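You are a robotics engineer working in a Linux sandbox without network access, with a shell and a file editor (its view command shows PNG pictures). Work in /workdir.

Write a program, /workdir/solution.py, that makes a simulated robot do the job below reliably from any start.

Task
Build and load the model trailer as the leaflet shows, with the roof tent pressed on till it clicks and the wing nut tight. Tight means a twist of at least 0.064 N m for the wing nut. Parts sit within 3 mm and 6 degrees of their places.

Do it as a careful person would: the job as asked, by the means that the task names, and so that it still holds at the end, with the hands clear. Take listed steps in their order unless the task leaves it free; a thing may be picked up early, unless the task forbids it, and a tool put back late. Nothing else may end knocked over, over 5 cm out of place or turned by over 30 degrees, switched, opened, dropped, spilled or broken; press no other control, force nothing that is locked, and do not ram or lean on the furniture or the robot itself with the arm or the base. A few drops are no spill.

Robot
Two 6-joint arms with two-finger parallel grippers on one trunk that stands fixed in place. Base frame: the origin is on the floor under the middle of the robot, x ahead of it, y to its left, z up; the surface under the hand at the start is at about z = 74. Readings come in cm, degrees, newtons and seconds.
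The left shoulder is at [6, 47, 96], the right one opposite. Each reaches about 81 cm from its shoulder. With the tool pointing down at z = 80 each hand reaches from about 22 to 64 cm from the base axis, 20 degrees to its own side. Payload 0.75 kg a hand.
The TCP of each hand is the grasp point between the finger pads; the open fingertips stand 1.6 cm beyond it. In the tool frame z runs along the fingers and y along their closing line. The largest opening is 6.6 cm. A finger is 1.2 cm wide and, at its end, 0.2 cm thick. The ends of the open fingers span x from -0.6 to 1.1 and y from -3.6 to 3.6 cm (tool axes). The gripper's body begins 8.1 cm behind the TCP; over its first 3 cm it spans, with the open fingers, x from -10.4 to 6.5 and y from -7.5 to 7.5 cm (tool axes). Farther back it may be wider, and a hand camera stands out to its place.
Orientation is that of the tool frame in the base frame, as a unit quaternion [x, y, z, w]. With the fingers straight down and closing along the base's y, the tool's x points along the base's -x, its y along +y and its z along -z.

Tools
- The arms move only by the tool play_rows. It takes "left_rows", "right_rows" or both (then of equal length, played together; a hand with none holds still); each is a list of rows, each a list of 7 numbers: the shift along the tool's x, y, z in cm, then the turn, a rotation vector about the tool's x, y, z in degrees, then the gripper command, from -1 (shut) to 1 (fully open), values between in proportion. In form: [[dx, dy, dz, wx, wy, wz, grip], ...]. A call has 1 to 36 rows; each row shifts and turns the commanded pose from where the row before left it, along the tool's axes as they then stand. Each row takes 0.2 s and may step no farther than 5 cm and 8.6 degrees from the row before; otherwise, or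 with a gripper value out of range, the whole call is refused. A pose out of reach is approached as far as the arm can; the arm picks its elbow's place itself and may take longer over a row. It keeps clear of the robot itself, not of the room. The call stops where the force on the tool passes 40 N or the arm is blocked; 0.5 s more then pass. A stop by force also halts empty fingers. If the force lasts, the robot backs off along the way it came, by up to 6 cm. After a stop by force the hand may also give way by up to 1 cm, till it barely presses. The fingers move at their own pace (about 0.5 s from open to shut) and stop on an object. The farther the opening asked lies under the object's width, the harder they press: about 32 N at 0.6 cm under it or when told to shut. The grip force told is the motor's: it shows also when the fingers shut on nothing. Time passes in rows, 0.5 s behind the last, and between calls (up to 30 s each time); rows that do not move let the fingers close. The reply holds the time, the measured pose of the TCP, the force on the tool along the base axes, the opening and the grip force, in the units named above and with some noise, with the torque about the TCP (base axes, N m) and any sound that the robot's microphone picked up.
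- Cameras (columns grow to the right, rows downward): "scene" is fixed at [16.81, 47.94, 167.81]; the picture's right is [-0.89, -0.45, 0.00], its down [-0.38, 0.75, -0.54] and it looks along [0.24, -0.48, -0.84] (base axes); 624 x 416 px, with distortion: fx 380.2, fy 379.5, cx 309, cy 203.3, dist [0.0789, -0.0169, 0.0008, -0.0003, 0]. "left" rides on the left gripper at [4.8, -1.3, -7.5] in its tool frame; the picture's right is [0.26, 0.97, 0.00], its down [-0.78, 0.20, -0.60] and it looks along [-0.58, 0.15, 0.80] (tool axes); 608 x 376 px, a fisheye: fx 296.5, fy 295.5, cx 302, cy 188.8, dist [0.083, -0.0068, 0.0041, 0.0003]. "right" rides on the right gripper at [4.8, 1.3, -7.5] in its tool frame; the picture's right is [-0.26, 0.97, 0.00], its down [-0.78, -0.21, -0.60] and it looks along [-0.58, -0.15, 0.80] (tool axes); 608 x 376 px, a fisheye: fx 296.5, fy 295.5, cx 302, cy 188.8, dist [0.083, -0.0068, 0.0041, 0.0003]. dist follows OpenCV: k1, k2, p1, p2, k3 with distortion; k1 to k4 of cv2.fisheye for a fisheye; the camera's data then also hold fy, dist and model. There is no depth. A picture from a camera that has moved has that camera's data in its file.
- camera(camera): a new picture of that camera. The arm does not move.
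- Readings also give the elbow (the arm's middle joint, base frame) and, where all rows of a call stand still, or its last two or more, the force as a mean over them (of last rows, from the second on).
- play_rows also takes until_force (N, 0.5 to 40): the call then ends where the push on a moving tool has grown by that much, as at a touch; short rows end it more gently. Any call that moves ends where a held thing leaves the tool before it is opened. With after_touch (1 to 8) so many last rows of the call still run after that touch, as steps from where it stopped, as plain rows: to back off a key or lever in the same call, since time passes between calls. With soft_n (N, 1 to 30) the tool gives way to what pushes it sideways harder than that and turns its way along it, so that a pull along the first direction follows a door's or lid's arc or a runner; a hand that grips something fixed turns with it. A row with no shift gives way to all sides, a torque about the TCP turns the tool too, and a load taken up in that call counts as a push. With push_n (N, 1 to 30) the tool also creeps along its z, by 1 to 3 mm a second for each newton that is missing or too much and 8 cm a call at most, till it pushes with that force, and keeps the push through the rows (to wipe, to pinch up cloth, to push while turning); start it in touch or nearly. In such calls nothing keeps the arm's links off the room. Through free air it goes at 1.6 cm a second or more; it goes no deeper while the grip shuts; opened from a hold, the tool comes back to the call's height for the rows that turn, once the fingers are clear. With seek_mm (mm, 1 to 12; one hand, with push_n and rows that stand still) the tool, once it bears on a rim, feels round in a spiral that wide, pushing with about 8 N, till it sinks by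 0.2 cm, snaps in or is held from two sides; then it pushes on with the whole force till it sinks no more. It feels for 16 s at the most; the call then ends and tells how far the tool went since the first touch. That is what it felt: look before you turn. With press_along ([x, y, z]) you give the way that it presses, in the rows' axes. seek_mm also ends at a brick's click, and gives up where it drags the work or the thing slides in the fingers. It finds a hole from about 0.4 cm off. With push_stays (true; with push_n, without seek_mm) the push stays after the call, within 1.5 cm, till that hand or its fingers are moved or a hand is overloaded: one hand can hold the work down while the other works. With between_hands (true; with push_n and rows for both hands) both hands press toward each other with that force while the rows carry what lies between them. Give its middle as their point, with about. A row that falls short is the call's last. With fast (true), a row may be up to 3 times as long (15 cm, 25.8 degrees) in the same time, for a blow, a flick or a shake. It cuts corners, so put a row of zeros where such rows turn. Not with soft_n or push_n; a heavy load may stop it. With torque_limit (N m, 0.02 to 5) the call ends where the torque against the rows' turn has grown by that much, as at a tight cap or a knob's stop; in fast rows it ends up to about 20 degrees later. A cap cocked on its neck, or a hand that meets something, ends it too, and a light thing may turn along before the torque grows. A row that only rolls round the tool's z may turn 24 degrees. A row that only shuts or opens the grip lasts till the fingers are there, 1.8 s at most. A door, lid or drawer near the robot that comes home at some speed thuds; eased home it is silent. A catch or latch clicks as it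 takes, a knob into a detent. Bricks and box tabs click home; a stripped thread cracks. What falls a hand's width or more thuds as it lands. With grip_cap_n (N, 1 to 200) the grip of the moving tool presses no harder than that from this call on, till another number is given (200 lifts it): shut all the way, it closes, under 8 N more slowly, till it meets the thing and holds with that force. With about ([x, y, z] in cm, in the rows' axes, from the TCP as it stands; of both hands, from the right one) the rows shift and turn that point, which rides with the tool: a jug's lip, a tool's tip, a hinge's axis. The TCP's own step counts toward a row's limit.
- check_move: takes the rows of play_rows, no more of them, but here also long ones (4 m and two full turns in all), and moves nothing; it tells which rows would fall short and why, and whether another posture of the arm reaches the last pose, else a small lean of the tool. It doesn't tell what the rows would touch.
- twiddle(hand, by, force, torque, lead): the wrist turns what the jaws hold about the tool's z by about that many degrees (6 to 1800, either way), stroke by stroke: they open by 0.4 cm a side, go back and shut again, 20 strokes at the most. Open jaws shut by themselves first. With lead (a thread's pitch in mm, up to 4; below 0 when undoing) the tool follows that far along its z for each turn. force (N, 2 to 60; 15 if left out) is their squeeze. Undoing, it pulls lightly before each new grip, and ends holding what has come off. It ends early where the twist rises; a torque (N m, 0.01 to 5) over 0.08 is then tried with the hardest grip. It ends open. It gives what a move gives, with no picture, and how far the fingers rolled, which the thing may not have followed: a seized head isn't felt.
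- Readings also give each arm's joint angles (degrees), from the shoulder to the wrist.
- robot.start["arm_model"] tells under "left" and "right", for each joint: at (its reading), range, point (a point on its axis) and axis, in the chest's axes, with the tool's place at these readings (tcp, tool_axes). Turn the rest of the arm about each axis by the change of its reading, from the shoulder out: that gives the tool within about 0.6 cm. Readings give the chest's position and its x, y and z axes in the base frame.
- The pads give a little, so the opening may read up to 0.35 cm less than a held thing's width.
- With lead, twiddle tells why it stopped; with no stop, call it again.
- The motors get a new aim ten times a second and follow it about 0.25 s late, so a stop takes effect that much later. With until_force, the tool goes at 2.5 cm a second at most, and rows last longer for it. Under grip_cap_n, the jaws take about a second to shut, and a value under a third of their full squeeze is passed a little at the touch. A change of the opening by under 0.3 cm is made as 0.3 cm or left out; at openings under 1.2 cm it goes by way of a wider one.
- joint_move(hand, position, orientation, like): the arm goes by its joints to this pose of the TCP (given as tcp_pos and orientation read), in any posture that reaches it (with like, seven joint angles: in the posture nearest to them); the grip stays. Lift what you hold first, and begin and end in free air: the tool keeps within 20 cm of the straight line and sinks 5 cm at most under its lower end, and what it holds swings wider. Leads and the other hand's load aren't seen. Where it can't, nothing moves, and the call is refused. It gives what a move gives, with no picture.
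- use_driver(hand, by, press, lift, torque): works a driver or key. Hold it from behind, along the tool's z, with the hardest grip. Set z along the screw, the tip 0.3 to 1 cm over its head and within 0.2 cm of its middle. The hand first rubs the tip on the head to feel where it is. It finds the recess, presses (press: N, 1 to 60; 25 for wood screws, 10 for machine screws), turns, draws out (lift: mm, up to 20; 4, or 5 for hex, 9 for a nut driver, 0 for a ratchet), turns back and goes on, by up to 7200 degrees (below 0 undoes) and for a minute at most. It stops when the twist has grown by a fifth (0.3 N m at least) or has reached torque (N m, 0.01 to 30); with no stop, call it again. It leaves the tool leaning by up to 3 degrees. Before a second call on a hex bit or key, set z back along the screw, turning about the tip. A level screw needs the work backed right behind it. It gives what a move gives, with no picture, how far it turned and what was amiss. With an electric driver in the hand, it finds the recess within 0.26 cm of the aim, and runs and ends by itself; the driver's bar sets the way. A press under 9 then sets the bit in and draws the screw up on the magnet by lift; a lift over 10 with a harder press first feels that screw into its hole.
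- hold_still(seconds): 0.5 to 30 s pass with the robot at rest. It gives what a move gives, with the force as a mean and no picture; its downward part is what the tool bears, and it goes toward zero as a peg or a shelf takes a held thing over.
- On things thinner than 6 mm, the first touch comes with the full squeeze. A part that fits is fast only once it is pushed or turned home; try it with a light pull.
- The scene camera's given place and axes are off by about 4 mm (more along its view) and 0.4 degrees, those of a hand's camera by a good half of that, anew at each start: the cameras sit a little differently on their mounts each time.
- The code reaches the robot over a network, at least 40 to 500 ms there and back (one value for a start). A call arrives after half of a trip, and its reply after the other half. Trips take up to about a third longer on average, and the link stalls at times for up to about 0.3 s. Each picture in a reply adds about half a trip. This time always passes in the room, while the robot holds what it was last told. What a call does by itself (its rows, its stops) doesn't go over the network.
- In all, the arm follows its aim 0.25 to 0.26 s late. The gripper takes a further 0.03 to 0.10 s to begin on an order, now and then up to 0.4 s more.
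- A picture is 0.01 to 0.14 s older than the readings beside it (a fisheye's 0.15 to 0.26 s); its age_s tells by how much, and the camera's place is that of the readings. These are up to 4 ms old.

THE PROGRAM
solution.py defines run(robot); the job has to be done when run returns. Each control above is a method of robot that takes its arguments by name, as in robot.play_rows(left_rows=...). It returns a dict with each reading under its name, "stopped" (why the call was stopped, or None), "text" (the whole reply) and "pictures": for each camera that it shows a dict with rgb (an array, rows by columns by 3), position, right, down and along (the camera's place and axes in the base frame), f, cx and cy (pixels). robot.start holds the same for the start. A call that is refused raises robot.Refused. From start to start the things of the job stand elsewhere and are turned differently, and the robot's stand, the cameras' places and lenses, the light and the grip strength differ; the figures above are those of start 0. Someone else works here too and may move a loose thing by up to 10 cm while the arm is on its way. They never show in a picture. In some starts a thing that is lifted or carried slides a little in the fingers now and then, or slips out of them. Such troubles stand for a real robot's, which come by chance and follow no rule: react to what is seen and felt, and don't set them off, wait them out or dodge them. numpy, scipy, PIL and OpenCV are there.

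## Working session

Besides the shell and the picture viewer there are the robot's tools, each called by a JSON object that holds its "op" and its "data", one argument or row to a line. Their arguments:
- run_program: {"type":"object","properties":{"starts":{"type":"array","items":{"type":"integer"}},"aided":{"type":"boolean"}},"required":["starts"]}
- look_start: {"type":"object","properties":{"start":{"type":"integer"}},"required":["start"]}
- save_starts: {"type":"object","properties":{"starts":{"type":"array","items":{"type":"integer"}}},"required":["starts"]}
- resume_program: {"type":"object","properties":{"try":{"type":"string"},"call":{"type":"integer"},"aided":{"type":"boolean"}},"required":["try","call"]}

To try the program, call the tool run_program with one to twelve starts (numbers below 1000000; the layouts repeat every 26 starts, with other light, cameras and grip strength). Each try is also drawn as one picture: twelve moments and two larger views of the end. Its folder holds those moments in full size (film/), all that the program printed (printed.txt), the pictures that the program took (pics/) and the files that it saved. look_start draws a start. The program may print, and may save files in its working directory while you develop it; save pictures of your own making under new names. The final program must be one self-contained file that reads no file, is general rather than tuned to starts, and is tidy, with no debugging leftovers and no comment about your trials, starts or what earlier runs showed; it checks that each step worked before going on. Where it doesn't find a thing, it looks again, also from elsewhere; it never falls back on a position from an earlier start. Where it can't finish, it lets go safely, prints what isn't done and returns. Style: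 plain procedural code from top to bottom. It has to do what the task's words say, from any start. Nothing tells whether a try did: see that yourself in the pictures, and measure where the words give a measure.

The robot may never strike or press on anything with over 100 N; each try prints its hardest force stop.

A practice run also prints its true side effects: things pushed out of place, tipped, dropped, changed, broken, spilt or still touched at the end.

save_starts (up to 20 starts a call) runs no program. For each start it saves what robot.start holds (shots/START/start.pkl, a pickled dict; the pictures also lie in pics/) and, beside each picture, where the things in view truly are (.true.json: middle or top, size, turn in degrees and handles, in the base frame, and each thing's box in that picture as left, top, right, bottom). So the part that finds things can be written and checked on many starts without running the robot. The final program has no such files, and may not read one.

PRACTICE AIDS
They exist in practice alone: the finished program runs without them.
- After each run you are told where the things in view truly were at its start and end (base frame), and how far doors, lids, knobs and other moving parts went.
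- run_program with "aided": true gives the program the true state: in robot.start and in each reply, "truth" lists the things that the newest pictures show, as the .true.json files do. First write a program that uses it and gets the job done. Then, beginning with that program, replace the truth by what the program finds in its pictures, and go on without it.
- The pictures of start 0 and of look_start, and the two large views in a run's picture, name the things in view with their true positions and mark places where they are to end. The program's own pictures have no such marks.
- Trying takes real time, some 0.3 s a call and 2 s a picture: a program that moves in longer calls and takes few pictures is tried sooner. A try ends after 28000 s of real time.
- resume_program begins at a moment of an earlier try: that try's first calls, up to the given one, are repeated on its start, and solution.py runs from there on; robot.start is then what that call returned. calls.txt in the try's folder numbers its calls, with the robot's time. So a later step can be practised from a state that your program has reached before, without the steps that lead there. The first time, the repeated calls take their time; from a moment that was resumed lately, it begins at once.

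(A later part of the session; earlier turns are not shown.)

{"op": "run_program", "data": {
  "starts": [194,195,196,197,198,199,200,201,202,203]
}}

```text
start 194: the program ran to its end; ended at 2206 s after 1277 calls; force stops 0; side effects: none; picture: runs/034_start194/film.png
truly, at the start (base frame, cm): model water tank middle [57.0, 35.2, 76.8], turned -90.0 degrees; model cool box middle [66.8, 30.3, 75.7], turned 173.0 degrees; model tool chest middle [57.0, 20.4, 76.4], turned -90.0 degrees; model gas bottle middle [49.0, 23.2, 77.1], turned -90.0 degrees; model fuel can middle [26.4, 36.2, 74.8], turned 125.0 degrees; model mudguard middle [31.5, 29.9, 75.6], turned 179.0 degrees; long side panel middle [33.5, 9.2, 77.0], turned -90.0 degrees; short end panel middle [38.0, -29.3, 77.0], turned -90.0 degrees; rack hoop middle [47.8, -27.3, 79.8], turned -90.0 degrees; model fuel can middle [35.5, 22.8, 77.1], turned 95.0 degrees; model mudguard middle [34.6, 40.8, 75.6], turned 81.0 degrees; long side panel middle [33.5, -11.8, 77.0], turned -90.0 degrees; short end panel middle [33.0, -29.3, 77.0], turned -90.0 degrees; rack hoop middle [43.0, -27.3, 79.8], turned -90.0 degrees; roof rack middle [56.5, -30.8, 77.6], turned -90.0 degrees; trailer spare wheel middle [40.5, 22.7, 76.1], turned -90.0 degrees
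truly, at the end (base frame, cm): model water tank middle [46.6, -3.8, 83.0], turned 91.0 degrees; model cool box middle [46.6, -9.3, 82.8], turned 91.0 degrees; model tool chest middle [46.7, -15.0, 82.6], turned -89.0 degrees; model gas bottle middle [46.4, 5.6, 82.7], turned -14.0 degrees; model fuel can middle [43.8, 3.3, 82.7], turned -90.0 degrees; model mudguard middle [54.6, -10.3, 80.4], turned 91.0 degrees; long side panel middle [41.0, -9.4, 81.9], turned -89.0 degrees; short end panel middle [46.5, 0.0, 81.9], turned -179.0 degrees; rack hoop middle [46.5, 0.0, 84.7], turned 1.0 degrees; model fuel can middle [49.2, 3.3, 82.7], turned 91.0 degrees; model mudguard middle [38.6, -10.5, 80.4], turned -89.0 degrees; long side panel middle [52.2, -9.3, 81.9], turned 91.0 degrees; short end panel middle [46.7, -18.8, 81.9], turned -179.0 degrees; rack hoop middle [46.7, -18.8, 84.7], turned -179.0 degrees; roof rack middle [46.6, -9.4, 90.2], turned -90.0 degrees; trailer spare wheel middle [46.6, -14.5, 90.1], turned -139.0 degrees
The trailer is built: the tent clicked and the wing nut is tight.

start 195: the program ran to its end; ended at 2606 s after 1328 calls; force stops 0; side effects: none; picture: runs/034_start195/film.png
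truly, at the start (base frame, cm): model water tank middle [57.0, 35.2, 76.8], turned -90.0 degrees; model cool box middle [66.7, 28.3, 75.7], turned -151.0 degrees; model tool chest middle [57.0, 20.4, 76.4], turned -90.0 degrees; model gas bottle middle [44.6, 40.6, 76.2], turned -83.0 degrees; model fuel can middle [49.0, 35.7, 77.1], turned -90.0 degrees; model mudguard middle [39.8, 41.8, 75.6], turned 82.0 degrees; long side panel middle [33.5, 9.2, 77.0], turned -90.0 degrees; short end panel middle [38.0, -29.3, 77.0], turned -90.0 degrees; rack hoop middle [47.8, -27.3, 79.8], turned -90.0 degrees; model fuel can middle [49.0, 28.9, 77.1], turned -90.0 degrees; model mudguard middle [29.4, 36.2, 75.6], turned -79.0 degrees; long side panel middle [33.5, -11.8, 77.0], turned -90.0 degrees; short end panel middle [33.0, -29.3, 77.0], turned -90.0 degrees; rack hoop middle [43.0, -27.3, 79.8], turned -90.0 degrees; roof rack middle [56.5, -30.8, 77.6], turned -90.0 degrees; trailer spare wheel middle [40.5, 22.7, 76.1], turned -90.0 degrees
truly, at the end (base frame, cm): model water tank middle [46.3, -3.7, 83.0], turned 91.0 degrees; model cool box middle [46.5, -9.2, 82.8], turned 91.0 degrees; model tool chest middle [46.6, -14.8, 82.6], turned 91.0 degrees; model gas bottle middle [46.2, 5.8, 82.7], turned 172.0 degrees; model fuel can middle [43.6, 3.5, 82.7], turned 91.0 degrees; model mudguard middle [38.4, -10.4, 80.4], turned -89.0 degrees; long side panel middle [40.9, -9.3, 81.9], turned -89.0 degrees; short end panel middle [46.2, 0.2, 81.9], turned -179.0 degrees; rack hoop middle [46.3, 0.2, 84.7], turned 1.0 degrees; model fuel can middle [48.9, 3.5, 82.7], turned -89.0 degrees; model mudguard middle [54.4, -10.1, 80.4], turned -89.0 degrees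; long side panel middle [52.0, -9.1, 81.9], turned 91.0 degrees; short end panel middle [46.6, -18.6, 81.9], turned -179.0 degrees; rack hoop middle [46.5, -18.6, 84.7], turned -179.0 degrees; roof rack middle [46.4, -9.2, 90.2], turned -90.0 degrees; trailer spare wheel middle [46.5, -14.4, 90.1], turned 140.0 degrees
The trailer is built: the tent clicked and the wing nut is tight.

start 196: the program ran to its end; ended at 1847 s after 979 calls; force stops 0; side effects: none; picture: runs/034_start196/film.png
truly, at the start (base frame, cm): model water tank middle [57.0, 30.2, 76.8], turned -90.0 degrees; model cool box middle [64.6, 25.5, 76.3], turned 123.0 degrees; model tool chest middle [57.0, 15.4, 76.4], turned -90.0 degrees; model gas bottle middle [49.0, 18.2, 77.1], turned -90.0 degrees; model fuel can middle [29.6, 36.0, 76.7], turned 89.0 degrees; model mudguard middle [41.5, 27.7, 76.0], turned -90.0 degrees; long side panel middle [33.5, 4.2, 77.0], turned -90.0 degrees; short end panel middle [38.0, -34.3, 77.0], turned -90.0 degrees; rack hoop middle [47.8, -32.3, 79.8], turned -90.0 degrees; model fuel can middle [48.8, 36.8, 76.2], turned 178.0 degrees; model mudguard middle [34.5, 27.7, 76.0], turned -90.0 degrees; long side panel middle [33.5, -16.8, 77.0], turned -90.0 degrees; short end panel middle [33.0, -34.3, 77.0], turned -90.0 degrees; rack hoop middle [43.0, -32.3, 79.8], turned -90.0 degrees; roof rack middle [56.5, -35.8, 77.6], turned -90.0 degrees; trailer spare wheel middle [40.5, 17.7, 76.1], turned -90.0 degrees
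truly, at the end (base frame, cm): model water tank middle [46.2, -8.6, 83.0], turned -88.0 degrees; model cool box middle [46.4, -14.1, 82.8], turned 91.0 degrees; model tool chest middle [46.5, -19.7, 82.6], turned -89.0 degrees; model gas bottle middle [46.1, 0.8, 82.7], turned -118.0 degrees; model fuel can middle [43.4, -1.6, 82.7], turned -89.0 degrees; model mudguard middle [54.3, -15.0, 80.4], turned 91.0 degrees; long side panel middle [40.8, -14.3, 81.9], turned -89.0 degrees; short end panel middle [46.2, -4.8, 81.9], turned 1.0 degrees; rack hoop middle [47.8, -32.3, 79.8], turned -90.0 degrees; model fuel can middle [54.2, -1.9, 75.7], turned -68.0 degrees; model mudguard middle [38.4, -15.4, 80.4], turned 91.0 degrees; long side panel middle [52.0, -14.0, 81.9], turned 91.0 degrees; short end panel middle [46.6, -23.6, 81.9], turned -179.0 degrees; rack hoop middle [43.0, -32.3, 79.8], turned -90.0 degrees; roof rack middle [56.5, -35.8, 77.6], turned -90.0 degrees; trailer spare wheel middle [40.5, 17.7, 76.1], turned -90.0 degrees
Not done: can, hoop, hoop, rack, wheel, tent, nut

start 197: the program ran to its end; ended at 2008 s after 1165 calls; force stops 0; side effects: none; picture: runs/034_start197/film.png
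truly, at the start (base frame, cm): model water tank middle [74.7, 34.2, 76.4], turned -9.0 degrees; model cool box middle [67.0, 27.7, 76.6], turned -90.0 degrees; model tool chest middle [67.0, 20.4, 76.4], turned -90.0 degrees; model gas bottle middle [59.0, 23.2, 77.1], turned -90.0 degrees; model fuel can middle [59.2, 42.1, 76.2], turned 127.0 degrees; model mudguard middle [51.5, 32.7, 76.0], turned -90.0 degrees; long side panel middle [43.5, 9.2, 77.0], turned -90.0 degrees; short end panel middle [48.0, -29.3, 77.0], turned -90.0 degrees; rack hoop middle [57.8, -27.3, 79.8], turned -90.0 degrees; model fuel can middle [45.0, 24.6, 77.1], turned 80.0 degrees; model mudguard middle [43.6, 34.4, 76.0], turned -81.0 degrees; long side panel middle [43.5, -11.8, 77.0], turned -90.0 degrees; short end panel middle [43.0, -29.3, 77.0], turned -90.0 degrees; rack hoop middle [53.0, -27.3, 79.8], turned -90.0 degrees; roof rack middle [66.5, -30.8, 77.6], turned -90.0 degrees; trailer spare wheel middle [50.5, 22.7, 76.1], turned -90.0 degrees
truly, at the end (base frame, cm): model water tank middle [55.9, -4.5, 83.0], turned -109.0 degrees; model cool box middle [54.1, -9.8, 82.8], turned -109.0 degrees; model tool chest middle [52.4, -15.1, 82.6], turned 71.0 degrees; model gas bottle middle [58.8, 4.4, 82.7], turned -120.0 degrees; model fuel can middle [55.5, 3.0, 82.7], turned 71.0 degrees; model mudguard middle [61.4, -13.4, 80.4], turned 71.0 degrees; long side panel middle [48.8, -8.1, 81.9], turned -109.0 degrees; short end panel middle [57.1, -1.0, 81.9], turned 162.0 degrees; rack hoop middle [51.2, -18.8, 84.7], turned 161.0 degrees; model fuel can middle [60.7, 1.4, 82.7], turned -109.0 degrees; model mudguard middle [46.2, -8.3, 80.4], turned -108.0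 degrees; long side panel middle [59.4, -11.6, 81.9], turned -108.0 degrees; short end panel middle [51.2, -18.8, 81.9], turned -19.0 degrees; rack hoop middle [57.1, -1.0, 84.7], turned 162.0 degrees; roof rack middle [54.2, -9.9, 90.2], turned -109.0 degrees; trailer spare wheel middle [52.6, -14.8, 90.1], turned -72.0 degrees
The trailer is built: the tent clicked and the wing nut is tight.

start 198: the program ran to its end; ended at 2470 s after 1298 calls; force stops 0; side effects: none; picture: runs/034_start198/film.png
truly, at the start (base frame, cm): model water tank middle [71.3, 20.8, 75.9], turned -179.0 degrees; model cool box middle [68.6, 29.8, 76.4], turned -119.0 degrees; model tool chest middle [62.0, 15.4, 76.4], turned -90.0 degrees; model gas bottle middle [54.0, 18.2, 77.1], turned -90.0 degrees; model fuel can middle [54.0, 30.7, 77.1], turned -90.0 degrees; model mudguard middle [47.7, 35.5, 75.6], turned -51.0 degrees; long side panel middle [38.5, 4.2, 77.0], turned -90.0 degrees; short end panel middle [43.0, -34.3, 77.0], turned -90.0 degrees; rack hoop middle [52.8, -32.3, 79.8], turned -90.0 degrees; model fuel can middle [54.0, 23.9, 77.1], turned -90.0 degrees; model mudguard middle [39.5, 27.7, 76.0], turned -90.0 degrees; long side panel middle [38.5, -16.8, 77.0], turned -90.0 degrees; short end panel middle [38.0, -34.3, 77.0], turned -90.0 degrees; rack hoop middle [48.0, -32.3, 79.8], turned -90.0 degrees; roof rack middle [61.5, -35.8, 77.6], turned -90.0 degrees; trailer spare wheel middle [32.9, 27.3, 75.8], turned 21.0 degrees
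truly, at the end (base frame, cm): model water tank middle [49.9, -8.9, 83.0], turned -89.0 degrees; model cool box middle [49.9, -14.4, 82.8], turned -90.0 degrees; model tool chest middle [50.0, -20.0, 82.6], turned 90.0 degrees; model gas bottle middle [49.8, 0.5, 82.7], turned -177.0 degrees; model fuel can middle [47.2, -1.7, 82.7], turned 90.0 degrees; model mudguard middle [41.9, -15.4, 80.4], turned -90.0 degrees; long side panel middle [44.3, -14.5, 81.9], turned -90.0 degrees; short end panel middle [49.9, -5.0, 81.9], turned -180.0 degrees; rack hoop middle [49.9, -23.8, 84.7], turned 0.0 degrees; model fuel can middle [52.6, -1.8, 82.7], turned -91.0 degrees; model mudguard middle [57.8, -15.4, 80.4], turned 90.0 degrees; long side panel middle [55.5, -14.4, 81.9], turned -90.0 degrees; short end panel middle [49.9, -23.8, 81.9], turned 0.0 degrees; rack hoop middle [49.9, -5.0, 84.7], turned 180.0 degrees; roof rack middle [49.9, -14.4, 90.2], turned -90.0 degrees; trailer spare wheel middle [49.9, -19.6, 90.1], turned -130.0 degrees
The trailer is built: the tent clicked and the wing nut is tight.

start 199: the program ran to its end; ended at 2505 s after 1359 calls; force stops 0; side effects: none; picture: runs/034_start199/film.png
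truly, at the start (base frame, cm): model water tank middle [57.0, 35.2, 76.8], turned -90.0 degrees; model cool box middle [57.0, 27.7, 76.6], turned -90.0 degrees; model tool chest middle [57.0, 20.4, 76.4], turned -90.0 degrees; model gas bottle middle [49.1, 36.7, 77.1], turned 173.0 degrees; model fuel can middle [41.1, 35.5, 77.1], turned -180.0 degrees; model mudguard middle [46.6, 41.7, 75.1], turned -175.0 degrees; long side panel middle [33.5, 9.2, 77.0], turned -90.0 degrees; short end panel middle [38.0, -29.3, 77.0], turned -90.0 degrees; rack hoop middle [47.8, -27.3, 79.8], turned -90.0 degrees; model fuel can middle [49.0, 28.9, 77.1], turned -90.0 degrees; model mudguard middle [28.3, 36.9, 75.5], turned -96.0 degrees; long side panel middle [33.5, -11.8, 77.0], turned -90.0 degrees; short end panel middle [33.0, -29.3, 77.0], turned -90.0 degrees; rack hoop middle [43.0, -27.3, 79.8], turned -90.0 degrees; roof rack middle [56.5, -30.8, 77.6], turned -90.0 degrees; trailer spare wheel middle [40.5, 22.7, 76.1], turned -90.0 degrees
truly, at the end (base frame, cm): model water tank middle [46.2, -3.6, 83.0], turned 90.0 degrees; model cool box middle [46.1, -9.1, 82.8], turned 89.0 degrees; model tool chest middle [46.0, -14.8, 82.6], turned -90.0 degrees; model gas bottle middle [46.2, 5.7, 82.7], turned -110.0 degrees; model fuel can middle [43.5, 3.6, 82.7], turned -90.0 degrees; model mudguard middle [54.1, -10.3, 80.4], turned 90.0 degrees; long side panel middle [40.5, -9.1, 81.9], turned -90.0 degrees; short end panel middle [46.1, 0.2, 81.9], turned 180.0 degrees; rack hoop middle [46.2, 0.2, 84.7], turned 179.0 degrees; model fuel can middle [48.9, 3.5, 82.7], turned -91.0 degrees; model mudguard middle [38.1, -10.2, 80.4], turned 90.0 degrees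; long side panel middle [51.7, -9.2, 81.9], turned -90.0 degrees; short end panel middle [46.1, -18.6, 81.9], turned 180.0 degrees; rack hoop middle [46.0, -18.6, 84.7], turned 180.0 degrees; roof rack middle [46.1, -9.3, 90.2], turned -91.0 degrees; trailer spare wheel middle [46.0, -14.5, 90.1], turned 166.0 degrees
The trailer is built: the tent clicked and the wing nut is tight.

start 200: the program ran to its end; ended at 2364 s after 1401 calls; force stops 0; side effects: none; picture: runs/034_start200/film.png
truly, at the start (base frame, cm): model water tank middle [62.0, 25.2, 76.8], turned -90.0 degrees; model cool box middle [71.8, 20.8, 75.7], turned 151.0 degrees; model tool chest middle [62.0, 10.4, 76.4], turned -90.0 degrees; model gas bottle middle [45.6, 32.0, 76.2], turned -44.0 degrees; model fuel can middle [51.6, 29.1, 77.1], turned 42.0 degrees; model mudguard middle [46.5, 22.7, 76.0], turned -90.0 degrees; long side panel middle [38.5, -0.8, 77.0], turned -90.0 degrees; short end panel middle [43.0, -39.3, 77.0], turned -90.0 degrees; rack hoop middle [52.8, -37.3, 79.8], turned -90.0 degrees; model fuel can middle [54.0, 18.9, 77.1], turned -90.0 degrees; model mudguard middle [36.7, 21.7, 75.6], turned 156.0 degrees; long side panel middle [38.5, -21.8, 77.0], turned -90.0 degrees; short end panel middle [38.0, -39.3, 77.0], turned -90.0 degrees; rack hoop middle [48.0, -37.3, 79.8], turned -90.0 degrees; roof rack middle [61.5, -40.8, 77.6], turned -90.0 degrees; trailer spare wheel middle [45.5, 12.7, 76.1], turned -90.0 degrees
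truly, at the end (base frame, cm): model water tank middle [51.5, -13.5, 83.0], turned -89.0 degrees; model cool box middle [51.7, -19.1, 82.8], turned 91.0 degrees; model tool chest middle [51.8, -24.7, 82.6], turned 91.0 degrees; model gas bottle middle [51.3, -4.2, 82.7], turned -179.0 degrees; model fuel can middle [48.7, -6.5, 82.7], turned -88.0 degrees; model mudguard middle [59.6, -20.0, 80.4], turned -89.0 degrees; long side panel middle [46.1, -19.2, 81.9], turned -89.0 degrees; short end panel middle [51.4, -9.8, 81.9], turned 1.0 degrees; rack hoop middle [51.5, -9.7, 84.7], turned 1.0 degrees; model fuel can middle [54.2, -6.4, 82.7], turned 90.0 degrees; model mudguard middle [43.7, -20.3, 80.4], turned -89.0 degrees; long side panel middle [57.3, -19.0, 81.9], turned 91.0 degrees; short end panel middle [51.8, -28.6, 81.9], turned -179.0 degrees; rack hoop middle [51.8, -28.6, 84.7], turned 1.0 degrees; roof rack middle [51.7, -19.1, 90.2], turned -89.0 degrees; trailer spare wheel middle [51.7, -24.3, 90.1], turned 108.0 degrees
The trailer is built: the tent clicked and the wing nut is tight.

start 201: the program ran to its end; ended at 2241 s after 1260 calls; force stops 0; side effects: none; picture: runs/034_start201/film.png
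truly, at the start (base frame, cm): model water tank middle [57.0, 25.2, 76.8], turned -90.0 degrees; model cool box middle [66.7, 19.8, 75.7], turned 134.0 degrees; model tool chest middle [57.0, 10.4, 76.4], turned -90.0 degrees; model gas bottle middle [49.0, 13.2, 77.1], turned -90.0 degrees; model fuel can middle [39.6, 31.3, 76.2], turned -174.0 degrees; model mudguard middle [49.3, 31.2, 75.6], turned 71.0 degrees; long side panel middle [33.5, -0.8, 77.0], turned -90.0 degrees; short end panel middle [38.0, -39.3, 77.0], turned -90.0 degrees; rack hoop middle [47.8, -37.3, 79.8], turned -90.0 degrees; model fuel can middle [42.0, 26.2, 77.1], turned 83.0 degrees; model mudguard middle [34.1, 27.7, 75.6], turned 96.0 degrees; long side panel middle [33.5, -21.8, 77.0], turned -90.0 degrees; short end panel middle [33.0, -39.3, 77.0], turned -90.0 degrees; rack hoop middle [43.0, -37.3, 79.8], turned -90.0 degrees; roof rack middle [56.5, -40.8, 77.6], turned -90.0 degrees; trailer spare wheel middle [40.5, 12.7, 76.1], turned -90.0 degrees
truly, at the end (base frame, cm): model water tank middle [50.7, -11.7, 83.0], turned 90.0 degrees; model cool box middle [50.6, -17.2, 82.8], turned 90.0 degrees; model tool chest middle [50.7, -22.8, 82.6], turned 90.0 degrees; model gas bottle middle [50.7, -2.3, 82.7], turned -180.0 degrees; model fuel can middle [47.9, -4.6, 82.7], turned -90.0 degrees; model mudguard middle [58.7, -18.2, 80.4], turned -90.0 degrees; long side panel middle [45.1, -17.2, 81.9], turned -90.0 degrees; short end panel middle [50.7, -7.8, 81.9], turned 0.0 degrees; rack hoop middle [50.7, -7.8, 84.7], turned 0.0 degrees; model fuel can middle [53.4, -4.6, 82.7], turned -90.0 degrees; model mudguard middle [42.6, -18.2, 80.4], turned 90.0 degrees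; long side panel middle [56.3, -17.2, 81.9], turned 90.0 degrees; short end panel middle [50.7, -26.6, 81.9], turned 180.0 degrees; rack hoop middle [50.7, -26.6, 84.7], turned 0.0 degrees; roof rack middle [50.7, -17.2, 90.2], turned -90.0 degrees; trailer spare wheel middle [50.7, -22.4, 90.1], turned 157.0 degrees
The trailer is built: the tent clicked and the wing nut is tight.

start 202: the program ran to its end; ended at 2784 s after 1473 calls; force stops 0; side effects: none; picture: runs/034_start202/film.png
truly, at the start (base frame, cm): model water tank middle [69.8, 34.7, 76.5], turned -87.0 degrees; model cool box middle [69.4, 21.6, 76.2], turned -173.0 degrees; model tool chest middle [62.0, 20.4, 76.4], turned -90.0 degrees; model gas bottle middle [54.0, 23.2, 77.1], turned -90.0 degrees; model fuel can middle [51.1, 36.5, 77.1], turned 118.0 degrees; model mudguard middle [46.5, 32.7, 76.0], turned -90.0 degrees; long side panel middle [38.5, 9.2, 77.0], turned -90.0 degrees; short end panel middle [43.0, -29.3, 77.0], turned -90.0 degrees; rack hoop middle [52.8, -27.3, 79.8], turned -90.0 degrees; model fuel can middle [54.0, 28.9, 77.1], turned -90.0 degrees; model mudguard middle [37.4, 38.6, 75.6], turned -142.0 degrees; long side panel middle [38.5, -11.8, 77.0], turned -90.0 degrees; short end panel middle [38.0, -29.3, 77.0], turned -90.0 degrees; rack hoop middle [48.0, -27.3, 79.8], turned -90.0 degrees; roof rack middle [61.5, -30.8, 77.6], turned -90.0 degrees; trailer spare wheel middle [45.5, 22.7, 76.1], turned -90.0 degrees
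truly, at the end (base frame, cm): model water tank middle [49.6, -3.9, 83.0], turned -89.0 degrees; model cool box middle [49.6, -9.4, 82.8], turned 90.0 degrees; model tool chest middle [49.7, -15.0, 82.6], turned -90.0 degrees; model gas bottle middle [49.8, 5.5, 82.7], turned -89.0 degrees; model fuel can middle [47.1, 3.3, 82.7], turned -90.0 degrees; model mudguard middle [57.6, -10.5, 80.4], turned -90.0 degrees; long side panel middle [44.0, -9.5, 81.9], turned -90.0 degrees; short end panel middle [49.7, -0.1, 81.9], turned 179.0 degrees; rack hoop middle [49.6, -18.9, 84.7], turned 180.0 degrees; model fuel can middle [52.4, 3.2, 82.7], turned -89.0 degrees; model mudguard middle [41.6, -10.5, 80.4], turned 90.0 degrees; long side panel middle [55.2, -9.5, 81.9], turned -90.0 degrees; short end panel middle [49.6, -18.9, 81.9], turned 180.0 degrees; rack hoop middle [49.7, -0.1, 84.7], turned 0.0 degrees; roof rack middle [49.6, -9.5, 90.2], turned -91.0 degrees; trailer spare wheel middle [49.5, -14.7, 90.1], turned 148.0 degrees
The trailer is built: the tent clicked and the wing nut is tight.

start 203: the program ran to its end; ended at 2385 s after 1321 calls; force stops 0; side effects: none; picture: runs/034_start203/film.png
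truly, at the start (base frame, cm): model water tank middle [57.0, 35.2, 76.8], turned -90.0 degrees; model cool box middle [64.9, 24.8, 76.2], turned 86.0 degrees; model tool chest middle [64.3, 16.2, 76.0], turned -6.0 degrees; model gas bottle middle [34.9, 28.4, 77.1], turned 146.0 degrees; model fuel can middle [48.1, 42.9, 74.8], turned -141.0 degrees; model mudguard middle [41.5, 32.7, 76.0], turned -90.0 degrees; long side panel middle [33.5, 9.2, 77.0], turned -90.0 degrees; short end panel middle [38.0, -29.3, 77.0], turned -90.0 degrees; rack hoop middle [47.8, -27.3, 79.8], turned -90.0 degrees; model fuel can middle [40.4, 41.7, 76.2], turned -32.0 degrees; model mudguard middle [31.5, 39.4, 75.6], turned 147.0 degrees; long side panel middle [33.5, -11.8, 77.0], turned -90.0 degrees; short end panel middle [33.0, -29.3, 77.0], turned -90.0 degrees; rack hoop middle [43.0, -27.3, 79.8], turned -90.0 degrees; roof rack middle [56.5, -30.8, 77.6], turned -90.0 degrees; trailer spare wheel middle [40.5, 22.7, 76.1], turned -90.0 degrees
truly, at the end (base frame, cm): model water tank middle [46.3, -3.7, 83.0], turned 89.0 degrees; model cool box middle [46.4, -9.3, 82.8], turned -90.0 degrees; model tool chest middle [46.4, -14.9, 82.6], turned -90.0 degrees; model gas bottle middle [46.4, 5.6, 82.7], turned -124.0 degrees; model fuel can middle [49.1, 3.4, 82.7], turned 90.0 degrees; model mudguard middle [54.4, -10.4, 80.4], turned 90.0 degrees; long side panel middle [40.8, -9.3, 81.9], turned -90.0 degrees; short end panel middle [46.4, 0.1, 81.9], turned 179.0 degrees; rack hoop middle [46.4, 0.1, 84.7], turned 0.0 degrees; model fuel can middle [43.6, 3.4, 82.7], turned 89.0 degrees; model mudguard middle [38.4, -10.3, 80.4], turned -90.0 degrees;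 long side panel middle [51.9, -9.3, 81.9], turned -90.0 degrees; short end panel middle [46.3, -18.7, 81.9], turned 180.0 degrees; rack hoop middle [46.3, -18.7, 84.7], turned 180.0 degrees; roof rack middle [46.3, -9.3, 90.2], turned -90.0 degrees; trailer spare wheel middle [46.2, -14.5, 90.1], turned 108.0 degrees
The trailer is built: the tent clicked and the wing nut is tight.
```

```bash
cd /workdir; ls runs/034_start196 runs/034_start194/film; ls runs/034_start196/pics | wc -l; head -c 1500 runs/034_start196/calls.txt; python3 -c "
from PIL import Image
print(Image.open('runs/034_start194/film.png').size)"
```

```text
runs/034_start194/film:
00_0s.png
01_61s.png
02_135s.png
03_213s.png
04_362s.png
05_507s.png
06_779s.png
07_1013s.png
08_1249s.png
09_1539s.png
10_1802s.png
11_2206s.png

runs/034_start196:
calls.txt
film
film.png
pics
printed.txt
solution.py
466
1 6.7 s play_rows
2 9.4 s play_rows
3 9.8 s camera
4 15.0 s play_rows
5 15.3 s camera
6 21.4 s play_rows
7 21.8 s camera
8 28.7 s play_rows
9 29.0 s camera
10 33.1 s play_rows
11 33.4 s camera
12 36.9 s play_rows
13 37.2 s camera
14 41.6 s play_rows
15 42.0 s camera
16 48.8 s play_rows
17 52.8 s play_rows
18 53.1 s camera
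19 58.8 s play_rows
20 59.3 s camera
21 63.6 s play_rows
22 63.9 s camera
23 67.5 s play_rows
24 67.8 s camera
25 71.8 s play_rows
26 72.2 s camera
27 77.4 s play_rows
28 77.7 s camera
29 81.7 s play_rows
30 82.0 s camera
31 86.4 s play_rows
32 86.8 s camera
33 90.7 s play_rows
34 91.1 s camera
35 95.1 s play_rows
36 95.4 s camera
37 130.6 s play_rows
38 134.5 s play_rows
39 134.8 s camera
40 137.1 s play_rows
41 139.1 s play_rows
42 139.5 s camera
43 141.6 s play_rows
44 143.1 s play_rows
45 144.5 s play_rows
46 147.2 s play_rows
47 148.8 s play_rows
48 150.1 s play_rows
49 151.9 s play_rows
50 154.0 s play_rows
51 155.9 s play_rows
52 157.5 s play_rows
53 157.8 s camera
54 162.6 s play_rows
55 166.7 s play_rows
56 167.1 s camera
57 168.8 s play_rows
58 170.8 s play_rows
59 171.2 s camera
60 172.9 s play_rows
61 174.3 s play_rows
62 175.8 s play_rows
63 177.7 s play_rows
64 182.1 s play_rows
65 182.4 s camera
66 184.4 s play_rows
67 186.0 s play_rows
68 188.4 s play_rows
69 190.4 s play_rows
70 192.3 s play_rows
71 193.8 s play_rows
72 198.5 s play_rows
73 203.2 s play_rows
74 203.5 s camera
75 205.3 s play_rows
76 207.3 s play_rows
77 207.6 s camera
78 209(1280, 1000)
```

View /workdir/runs/034_start196/film.png

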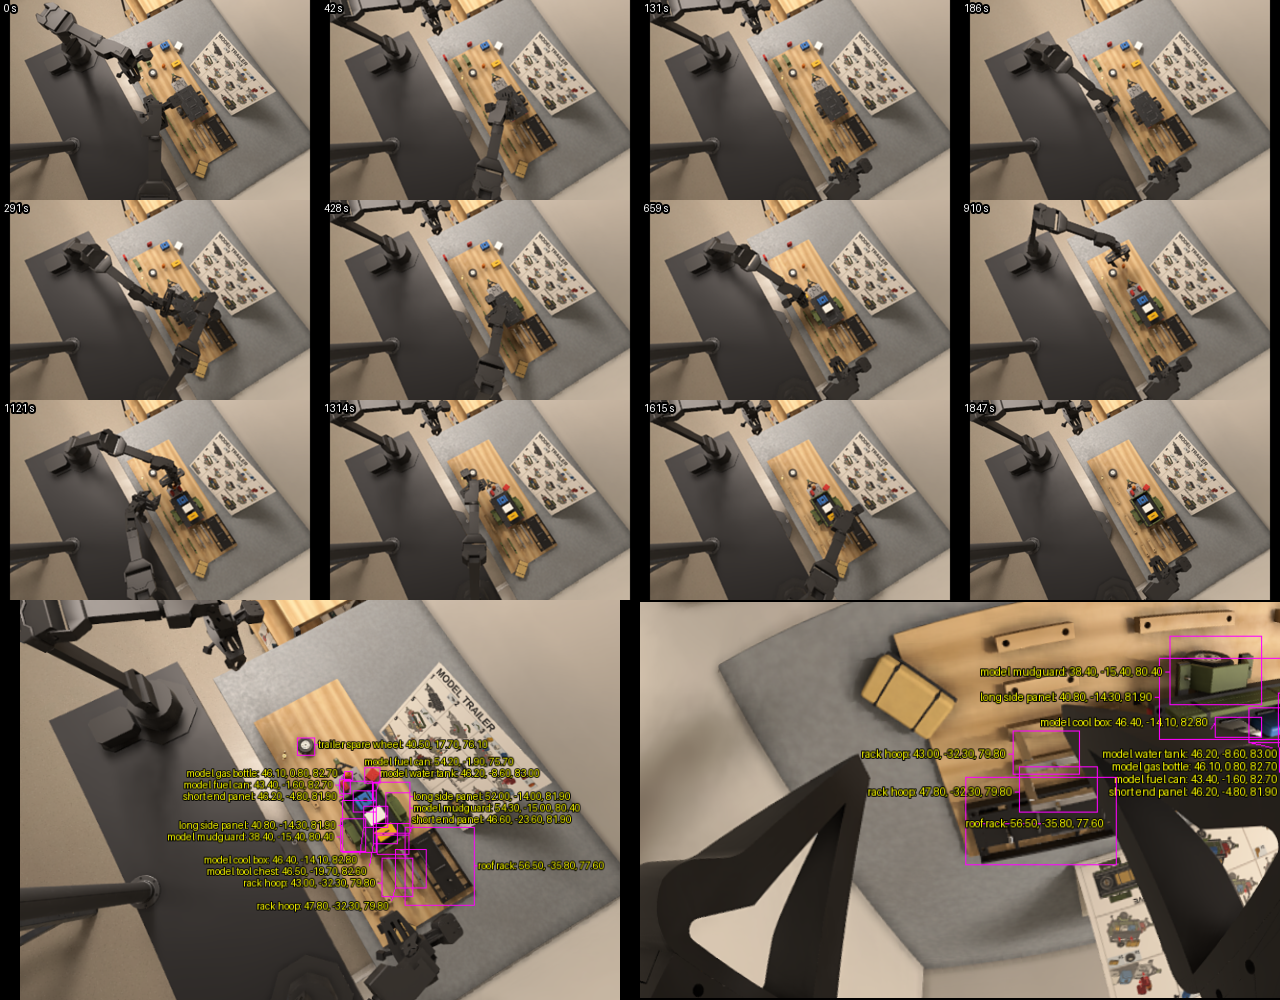

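```bash
cd /workdir; ls runs/034_start196/pics | tail -4; ls runs/034_start196/film; cat > dev/m1.py <<'EOF'
import glob, cv2, numpy as np
tiles=[]
for s in (194,195,197,198,199,200,201,202,203):
    f=sorted(glob.glob(f'/workdir/runs/034_start{s}/pics/*.png'),key=lambda p:int(p.split('/')[-1].split('_')[0]))
    r=[p for p in f if 'right' in p]
    im=cv2.imread(r[-1]); cv2.putText(im,f'{s} {r[-1].split("/")[-1]}',(4,16),0,0.55,(0,255,255),1); tiles.append(im)
cv2.imwrite('/workdir/v/a.png',np.vstack([np.hstack(tiles[i:i+3]) for i in (0,3,6)]))
f=sorted(glob.glob('/workdir/runs/034_start196/pics/*.png'),key=lambda p:int(p.split('/')[-1].split('_')[0]))
print([p.split('/')[-1][:-4] for p in f][-125:])
EOF
python3 dev/m1.py; awk '$2>=900 && $4=="camera"{printf "%s:%s ", $1, $2}' runs/034_start196/calls.txt
```

```text
985_right.json
985_right.png
986_left.json
986_left.png
00_0s.png
01_42s.png
02_131s.png
03_186s.png
04_291s.png
05_428s.png
06_659s.png
07_910s.png
08_1121s.png
09_1314s.png
10_1615s.png
11_1847s.png
['541_left', '542_right', '546_left', '547_right', '560_left', '561_right', '565_left', '566_right', '575_left', '576_right', '584_left', '585_right', '591_left', '592_right', '595_left', '596_right', '604_left', '605_right', '609_left', '610_right', '616_left', '617_right', '620_left', '621_right', '640_left', '641_right', '644_left', '645_right', '650_left', '651_right', '655_left', '656_right', '661_left', '662_right', '669_left', '670_right', '680_left', '681_right', '685_left', '686_right', '698_left', '699_right', '705_left', '707_left', '710_right', '714_right', '720_right', '726_right', '727_left', '733_right', '734_left', '740_right', '742_right', '745_right', '748_right', '754_right', '759_right', '760_left', '777_right', '778_left', '782_right', '783_left',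 '801_right', '802_left', '806_right', '807_left', '824_right', '825_left', '832_right', '833_left', '839_right', '840_left', '843_right', '844_left', '853_right', '854_left', '860_right', '862_right', '864_right', '867_right', '873_right', '881_right', '882_left', '891_right', '892_left', '898_right', '899_left', '905_right', '907_right', '909_right', '912_right', '918_right', '924_right', '925_left', '931_right', '932_left', '949_right', '950_left', '954_right', '955_left', '966_right', '967_left', '971_right', '972_left', '977_right', '978_left', '985_right', '986_left', '1001_right', '1002_left', '1008_right', '1010_right', '1013_left', '1015_left', '1017_left', '1020_right', '1022_right', '1024_right', '1025_right', '1028_right', '1030_right', '1032_right', '1034_right', '1036_right', '1038_right']
440:912.4 443:916.0 450:929.0 454:934.5 472:960.3 476:970.2 477:970.9 492:992.3 493:993.0 497:998.1 498:998.8 510:1015.1 511:1015.9 515:1021.0 516:1021.8 525:1034.1 526:1034.9 534:1056.6 535:1057.3 540:1064.4 541:1065.2 544:1069.1 545:1069.8 553:1080.7 554:1081.4 558:1086.8 559:1087.5 565:1095.8 566:1096.6 569:1100.6 570:1101.3 588:1126.7 589:1127.5 592:1131.4 593:1132.2 598:1139.1 599:1139.8 603:1144.9 604:1145.6 609:1152.4 610:1153.1 617:1172.7 618:1173.4 627:1186.5 628:1187.2 632:1192.4 633:1193.1 645:1210.3 646:1211.0 652:1222.2 654:1231.1 657:1242.2 660:1246.5 666:1261.8 672:1277.3 673:1278.2 679:1287.0 680:1287.7 686:1303.2 688:1306.5 690:1314.6 693:1318.7 699:1330.5 704:1342.5 705:1343.3 722:1367.9 723:1368.7 727:1374.2 728:1375.0 745:1399.4 746:1400.2 750:1405.7 751:1406.6 768:1431.0 769:1431.8 776:1451.3 777:1452.1 782:1459.1 783:1459.9 786:1463.9 787:1464.7 796:1477.3 797:1478.1 803:1491.6 805:1498.4 807:1514.5 810:1518.5 816:1531.0 823:1544.6 824:1545.4 833:1557.9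 834:1558.7 840:1566.9 841:1567.6 847:1579.6 849:1588.7 851:1596.5 854:1600.6 860:1613.3 865:1624.0 866:1624.7 872:1633.4 873:1634.2 890:1658.6 891:1659.3 895:1664.5 896:1665.2 907:1680.4 908:1681.1 912:1686.5 913:1687.1 918:1693.9 919:1694.7 925:1710.0 926:1710.7 941:1732.3 942:1733.0 948:1745.7 950:1750.5 953:1761.4 955:1766.5 957:1772.8 960:1781.3 962:1786.2 964:1792.4 965:1794.7 967:1802.9 969:1807.9 971:1814.1 973:1822.7 975:1827.4 977:1833.3 
```

View /workdir/v/a.png

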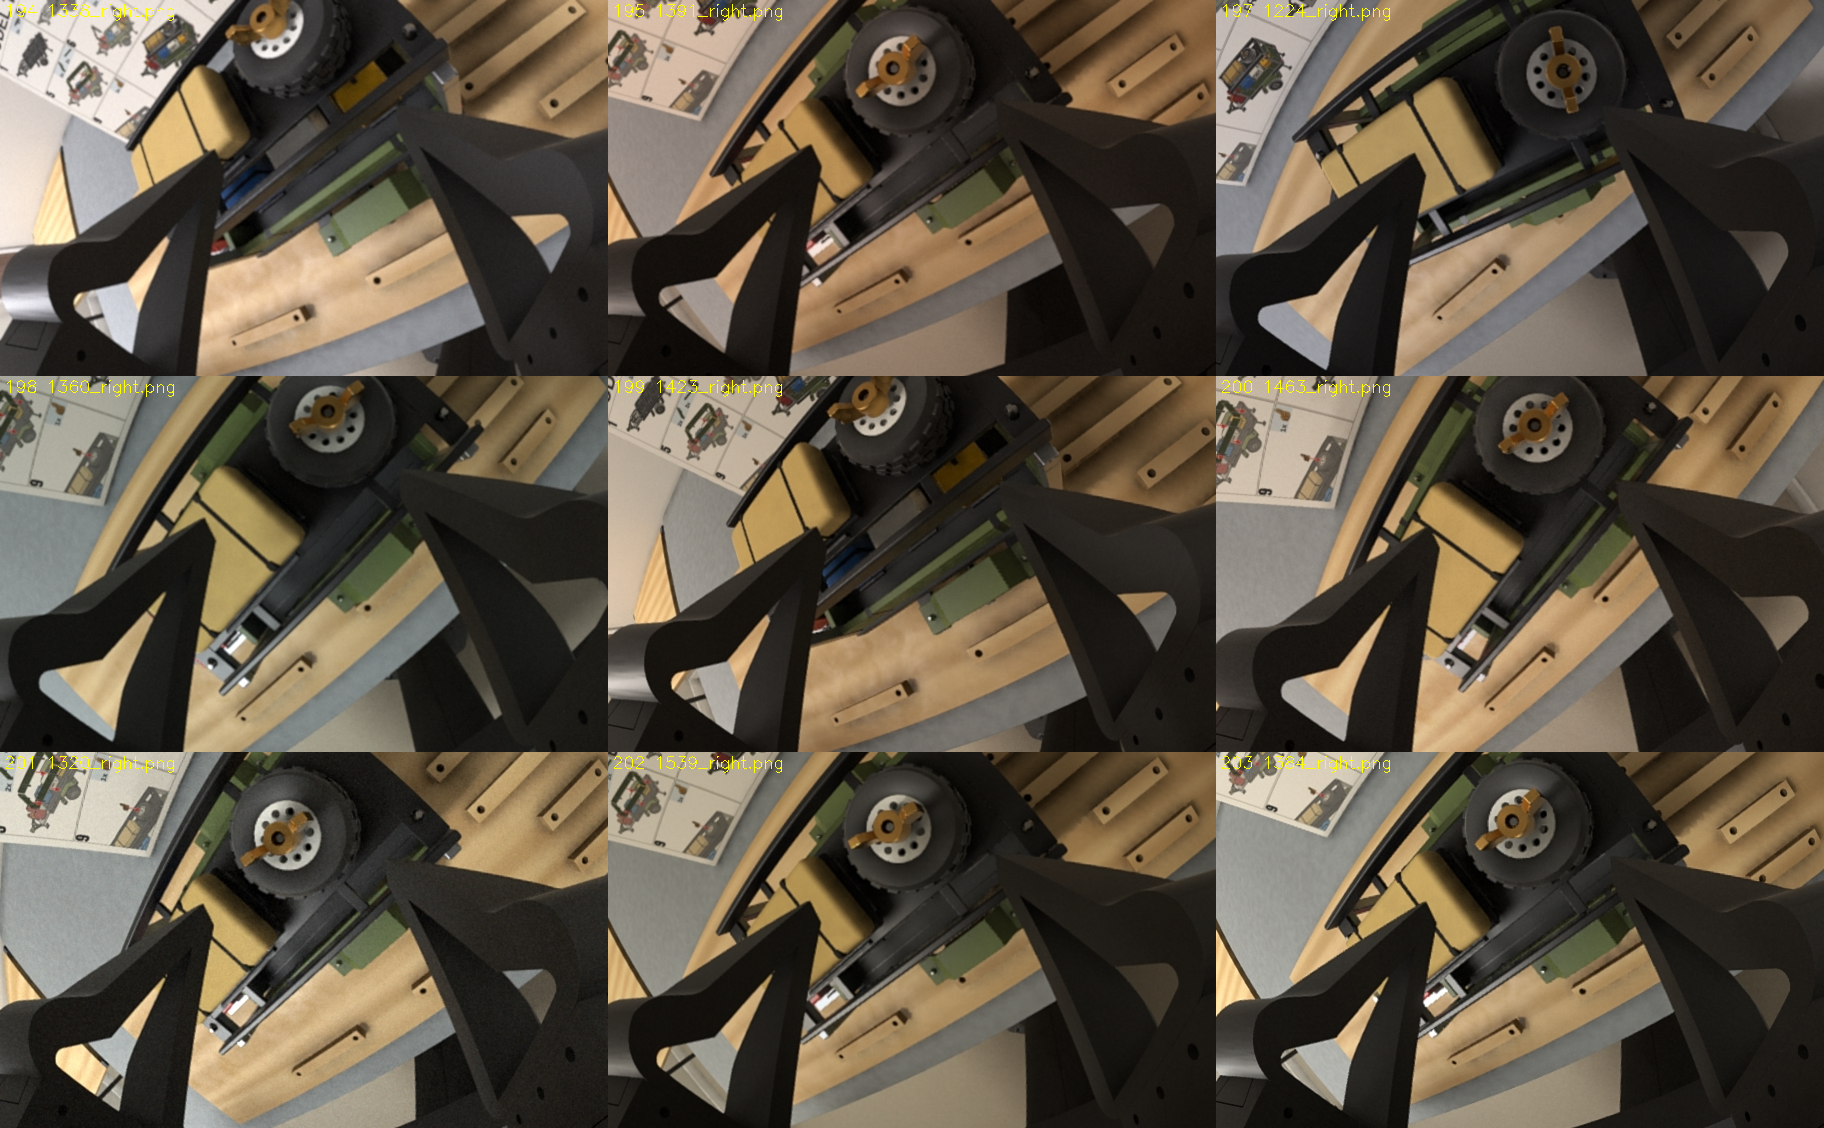

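```bash
cd /workdir; cmp solution.py dev/final_v10.py && echo same; ls runs | tail -15; ls runs/034_start196; cat runs/034_start196/printed.txt | tail -30; cat dev/m1.py; sed -n 1,5p runs/034_start196/calls.txt; wc -l runs/034_start196/calls.txt
```

```text
same
033_start283
033_start291
033_start292
033_start298
033_start301
034_start194
034_start195
034_start196
034_start197
034_start198
034_start199
034_start200
034_start201
034_start202
034_start203
calls.txt
film
film.png
pics
printed.txt
solution.py
Not done: can, hoop, hoop, rack, wheel, tent, nut
import glob, cv2, numpy as np
tiles=[]
for s in (194,195,197,198,199,200,201,202,203):
    f=sorted(glob.glob(f'/workdir/runs/034_start{s}/pics/*.png'),key=lambda p:int(p.split('/')[-1].split('_')[0]))
    r=[p for p in f if 'right' in p]
    im=cv2.imread(r[-1]); cv2.putText(im,f'{s} {r[-1].split("/")[-1]}',(4,16),0,0.55,(0,255,255),1); tiles.append(im)
cv2.imwrite('/workdir/v/a.png',np.vstack([np.hstack(tiles[i:i+3]) for i in (0,3,6)]))
f=sorted(glob.glob('/workdir/runs/034_start196/pics/*.png'),key=lambda p:int(p.split('/')[-1].split('_')[0]))
print([p.split('/')[-1][:-4] for p in f][-125:])
1 6.7 s play_rows
2 9.4 s play_rows
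3 9.8 s camera
4 15.0 s play_rows
5 15.3 s camera
979 runs/034_start196/calls.txt
```

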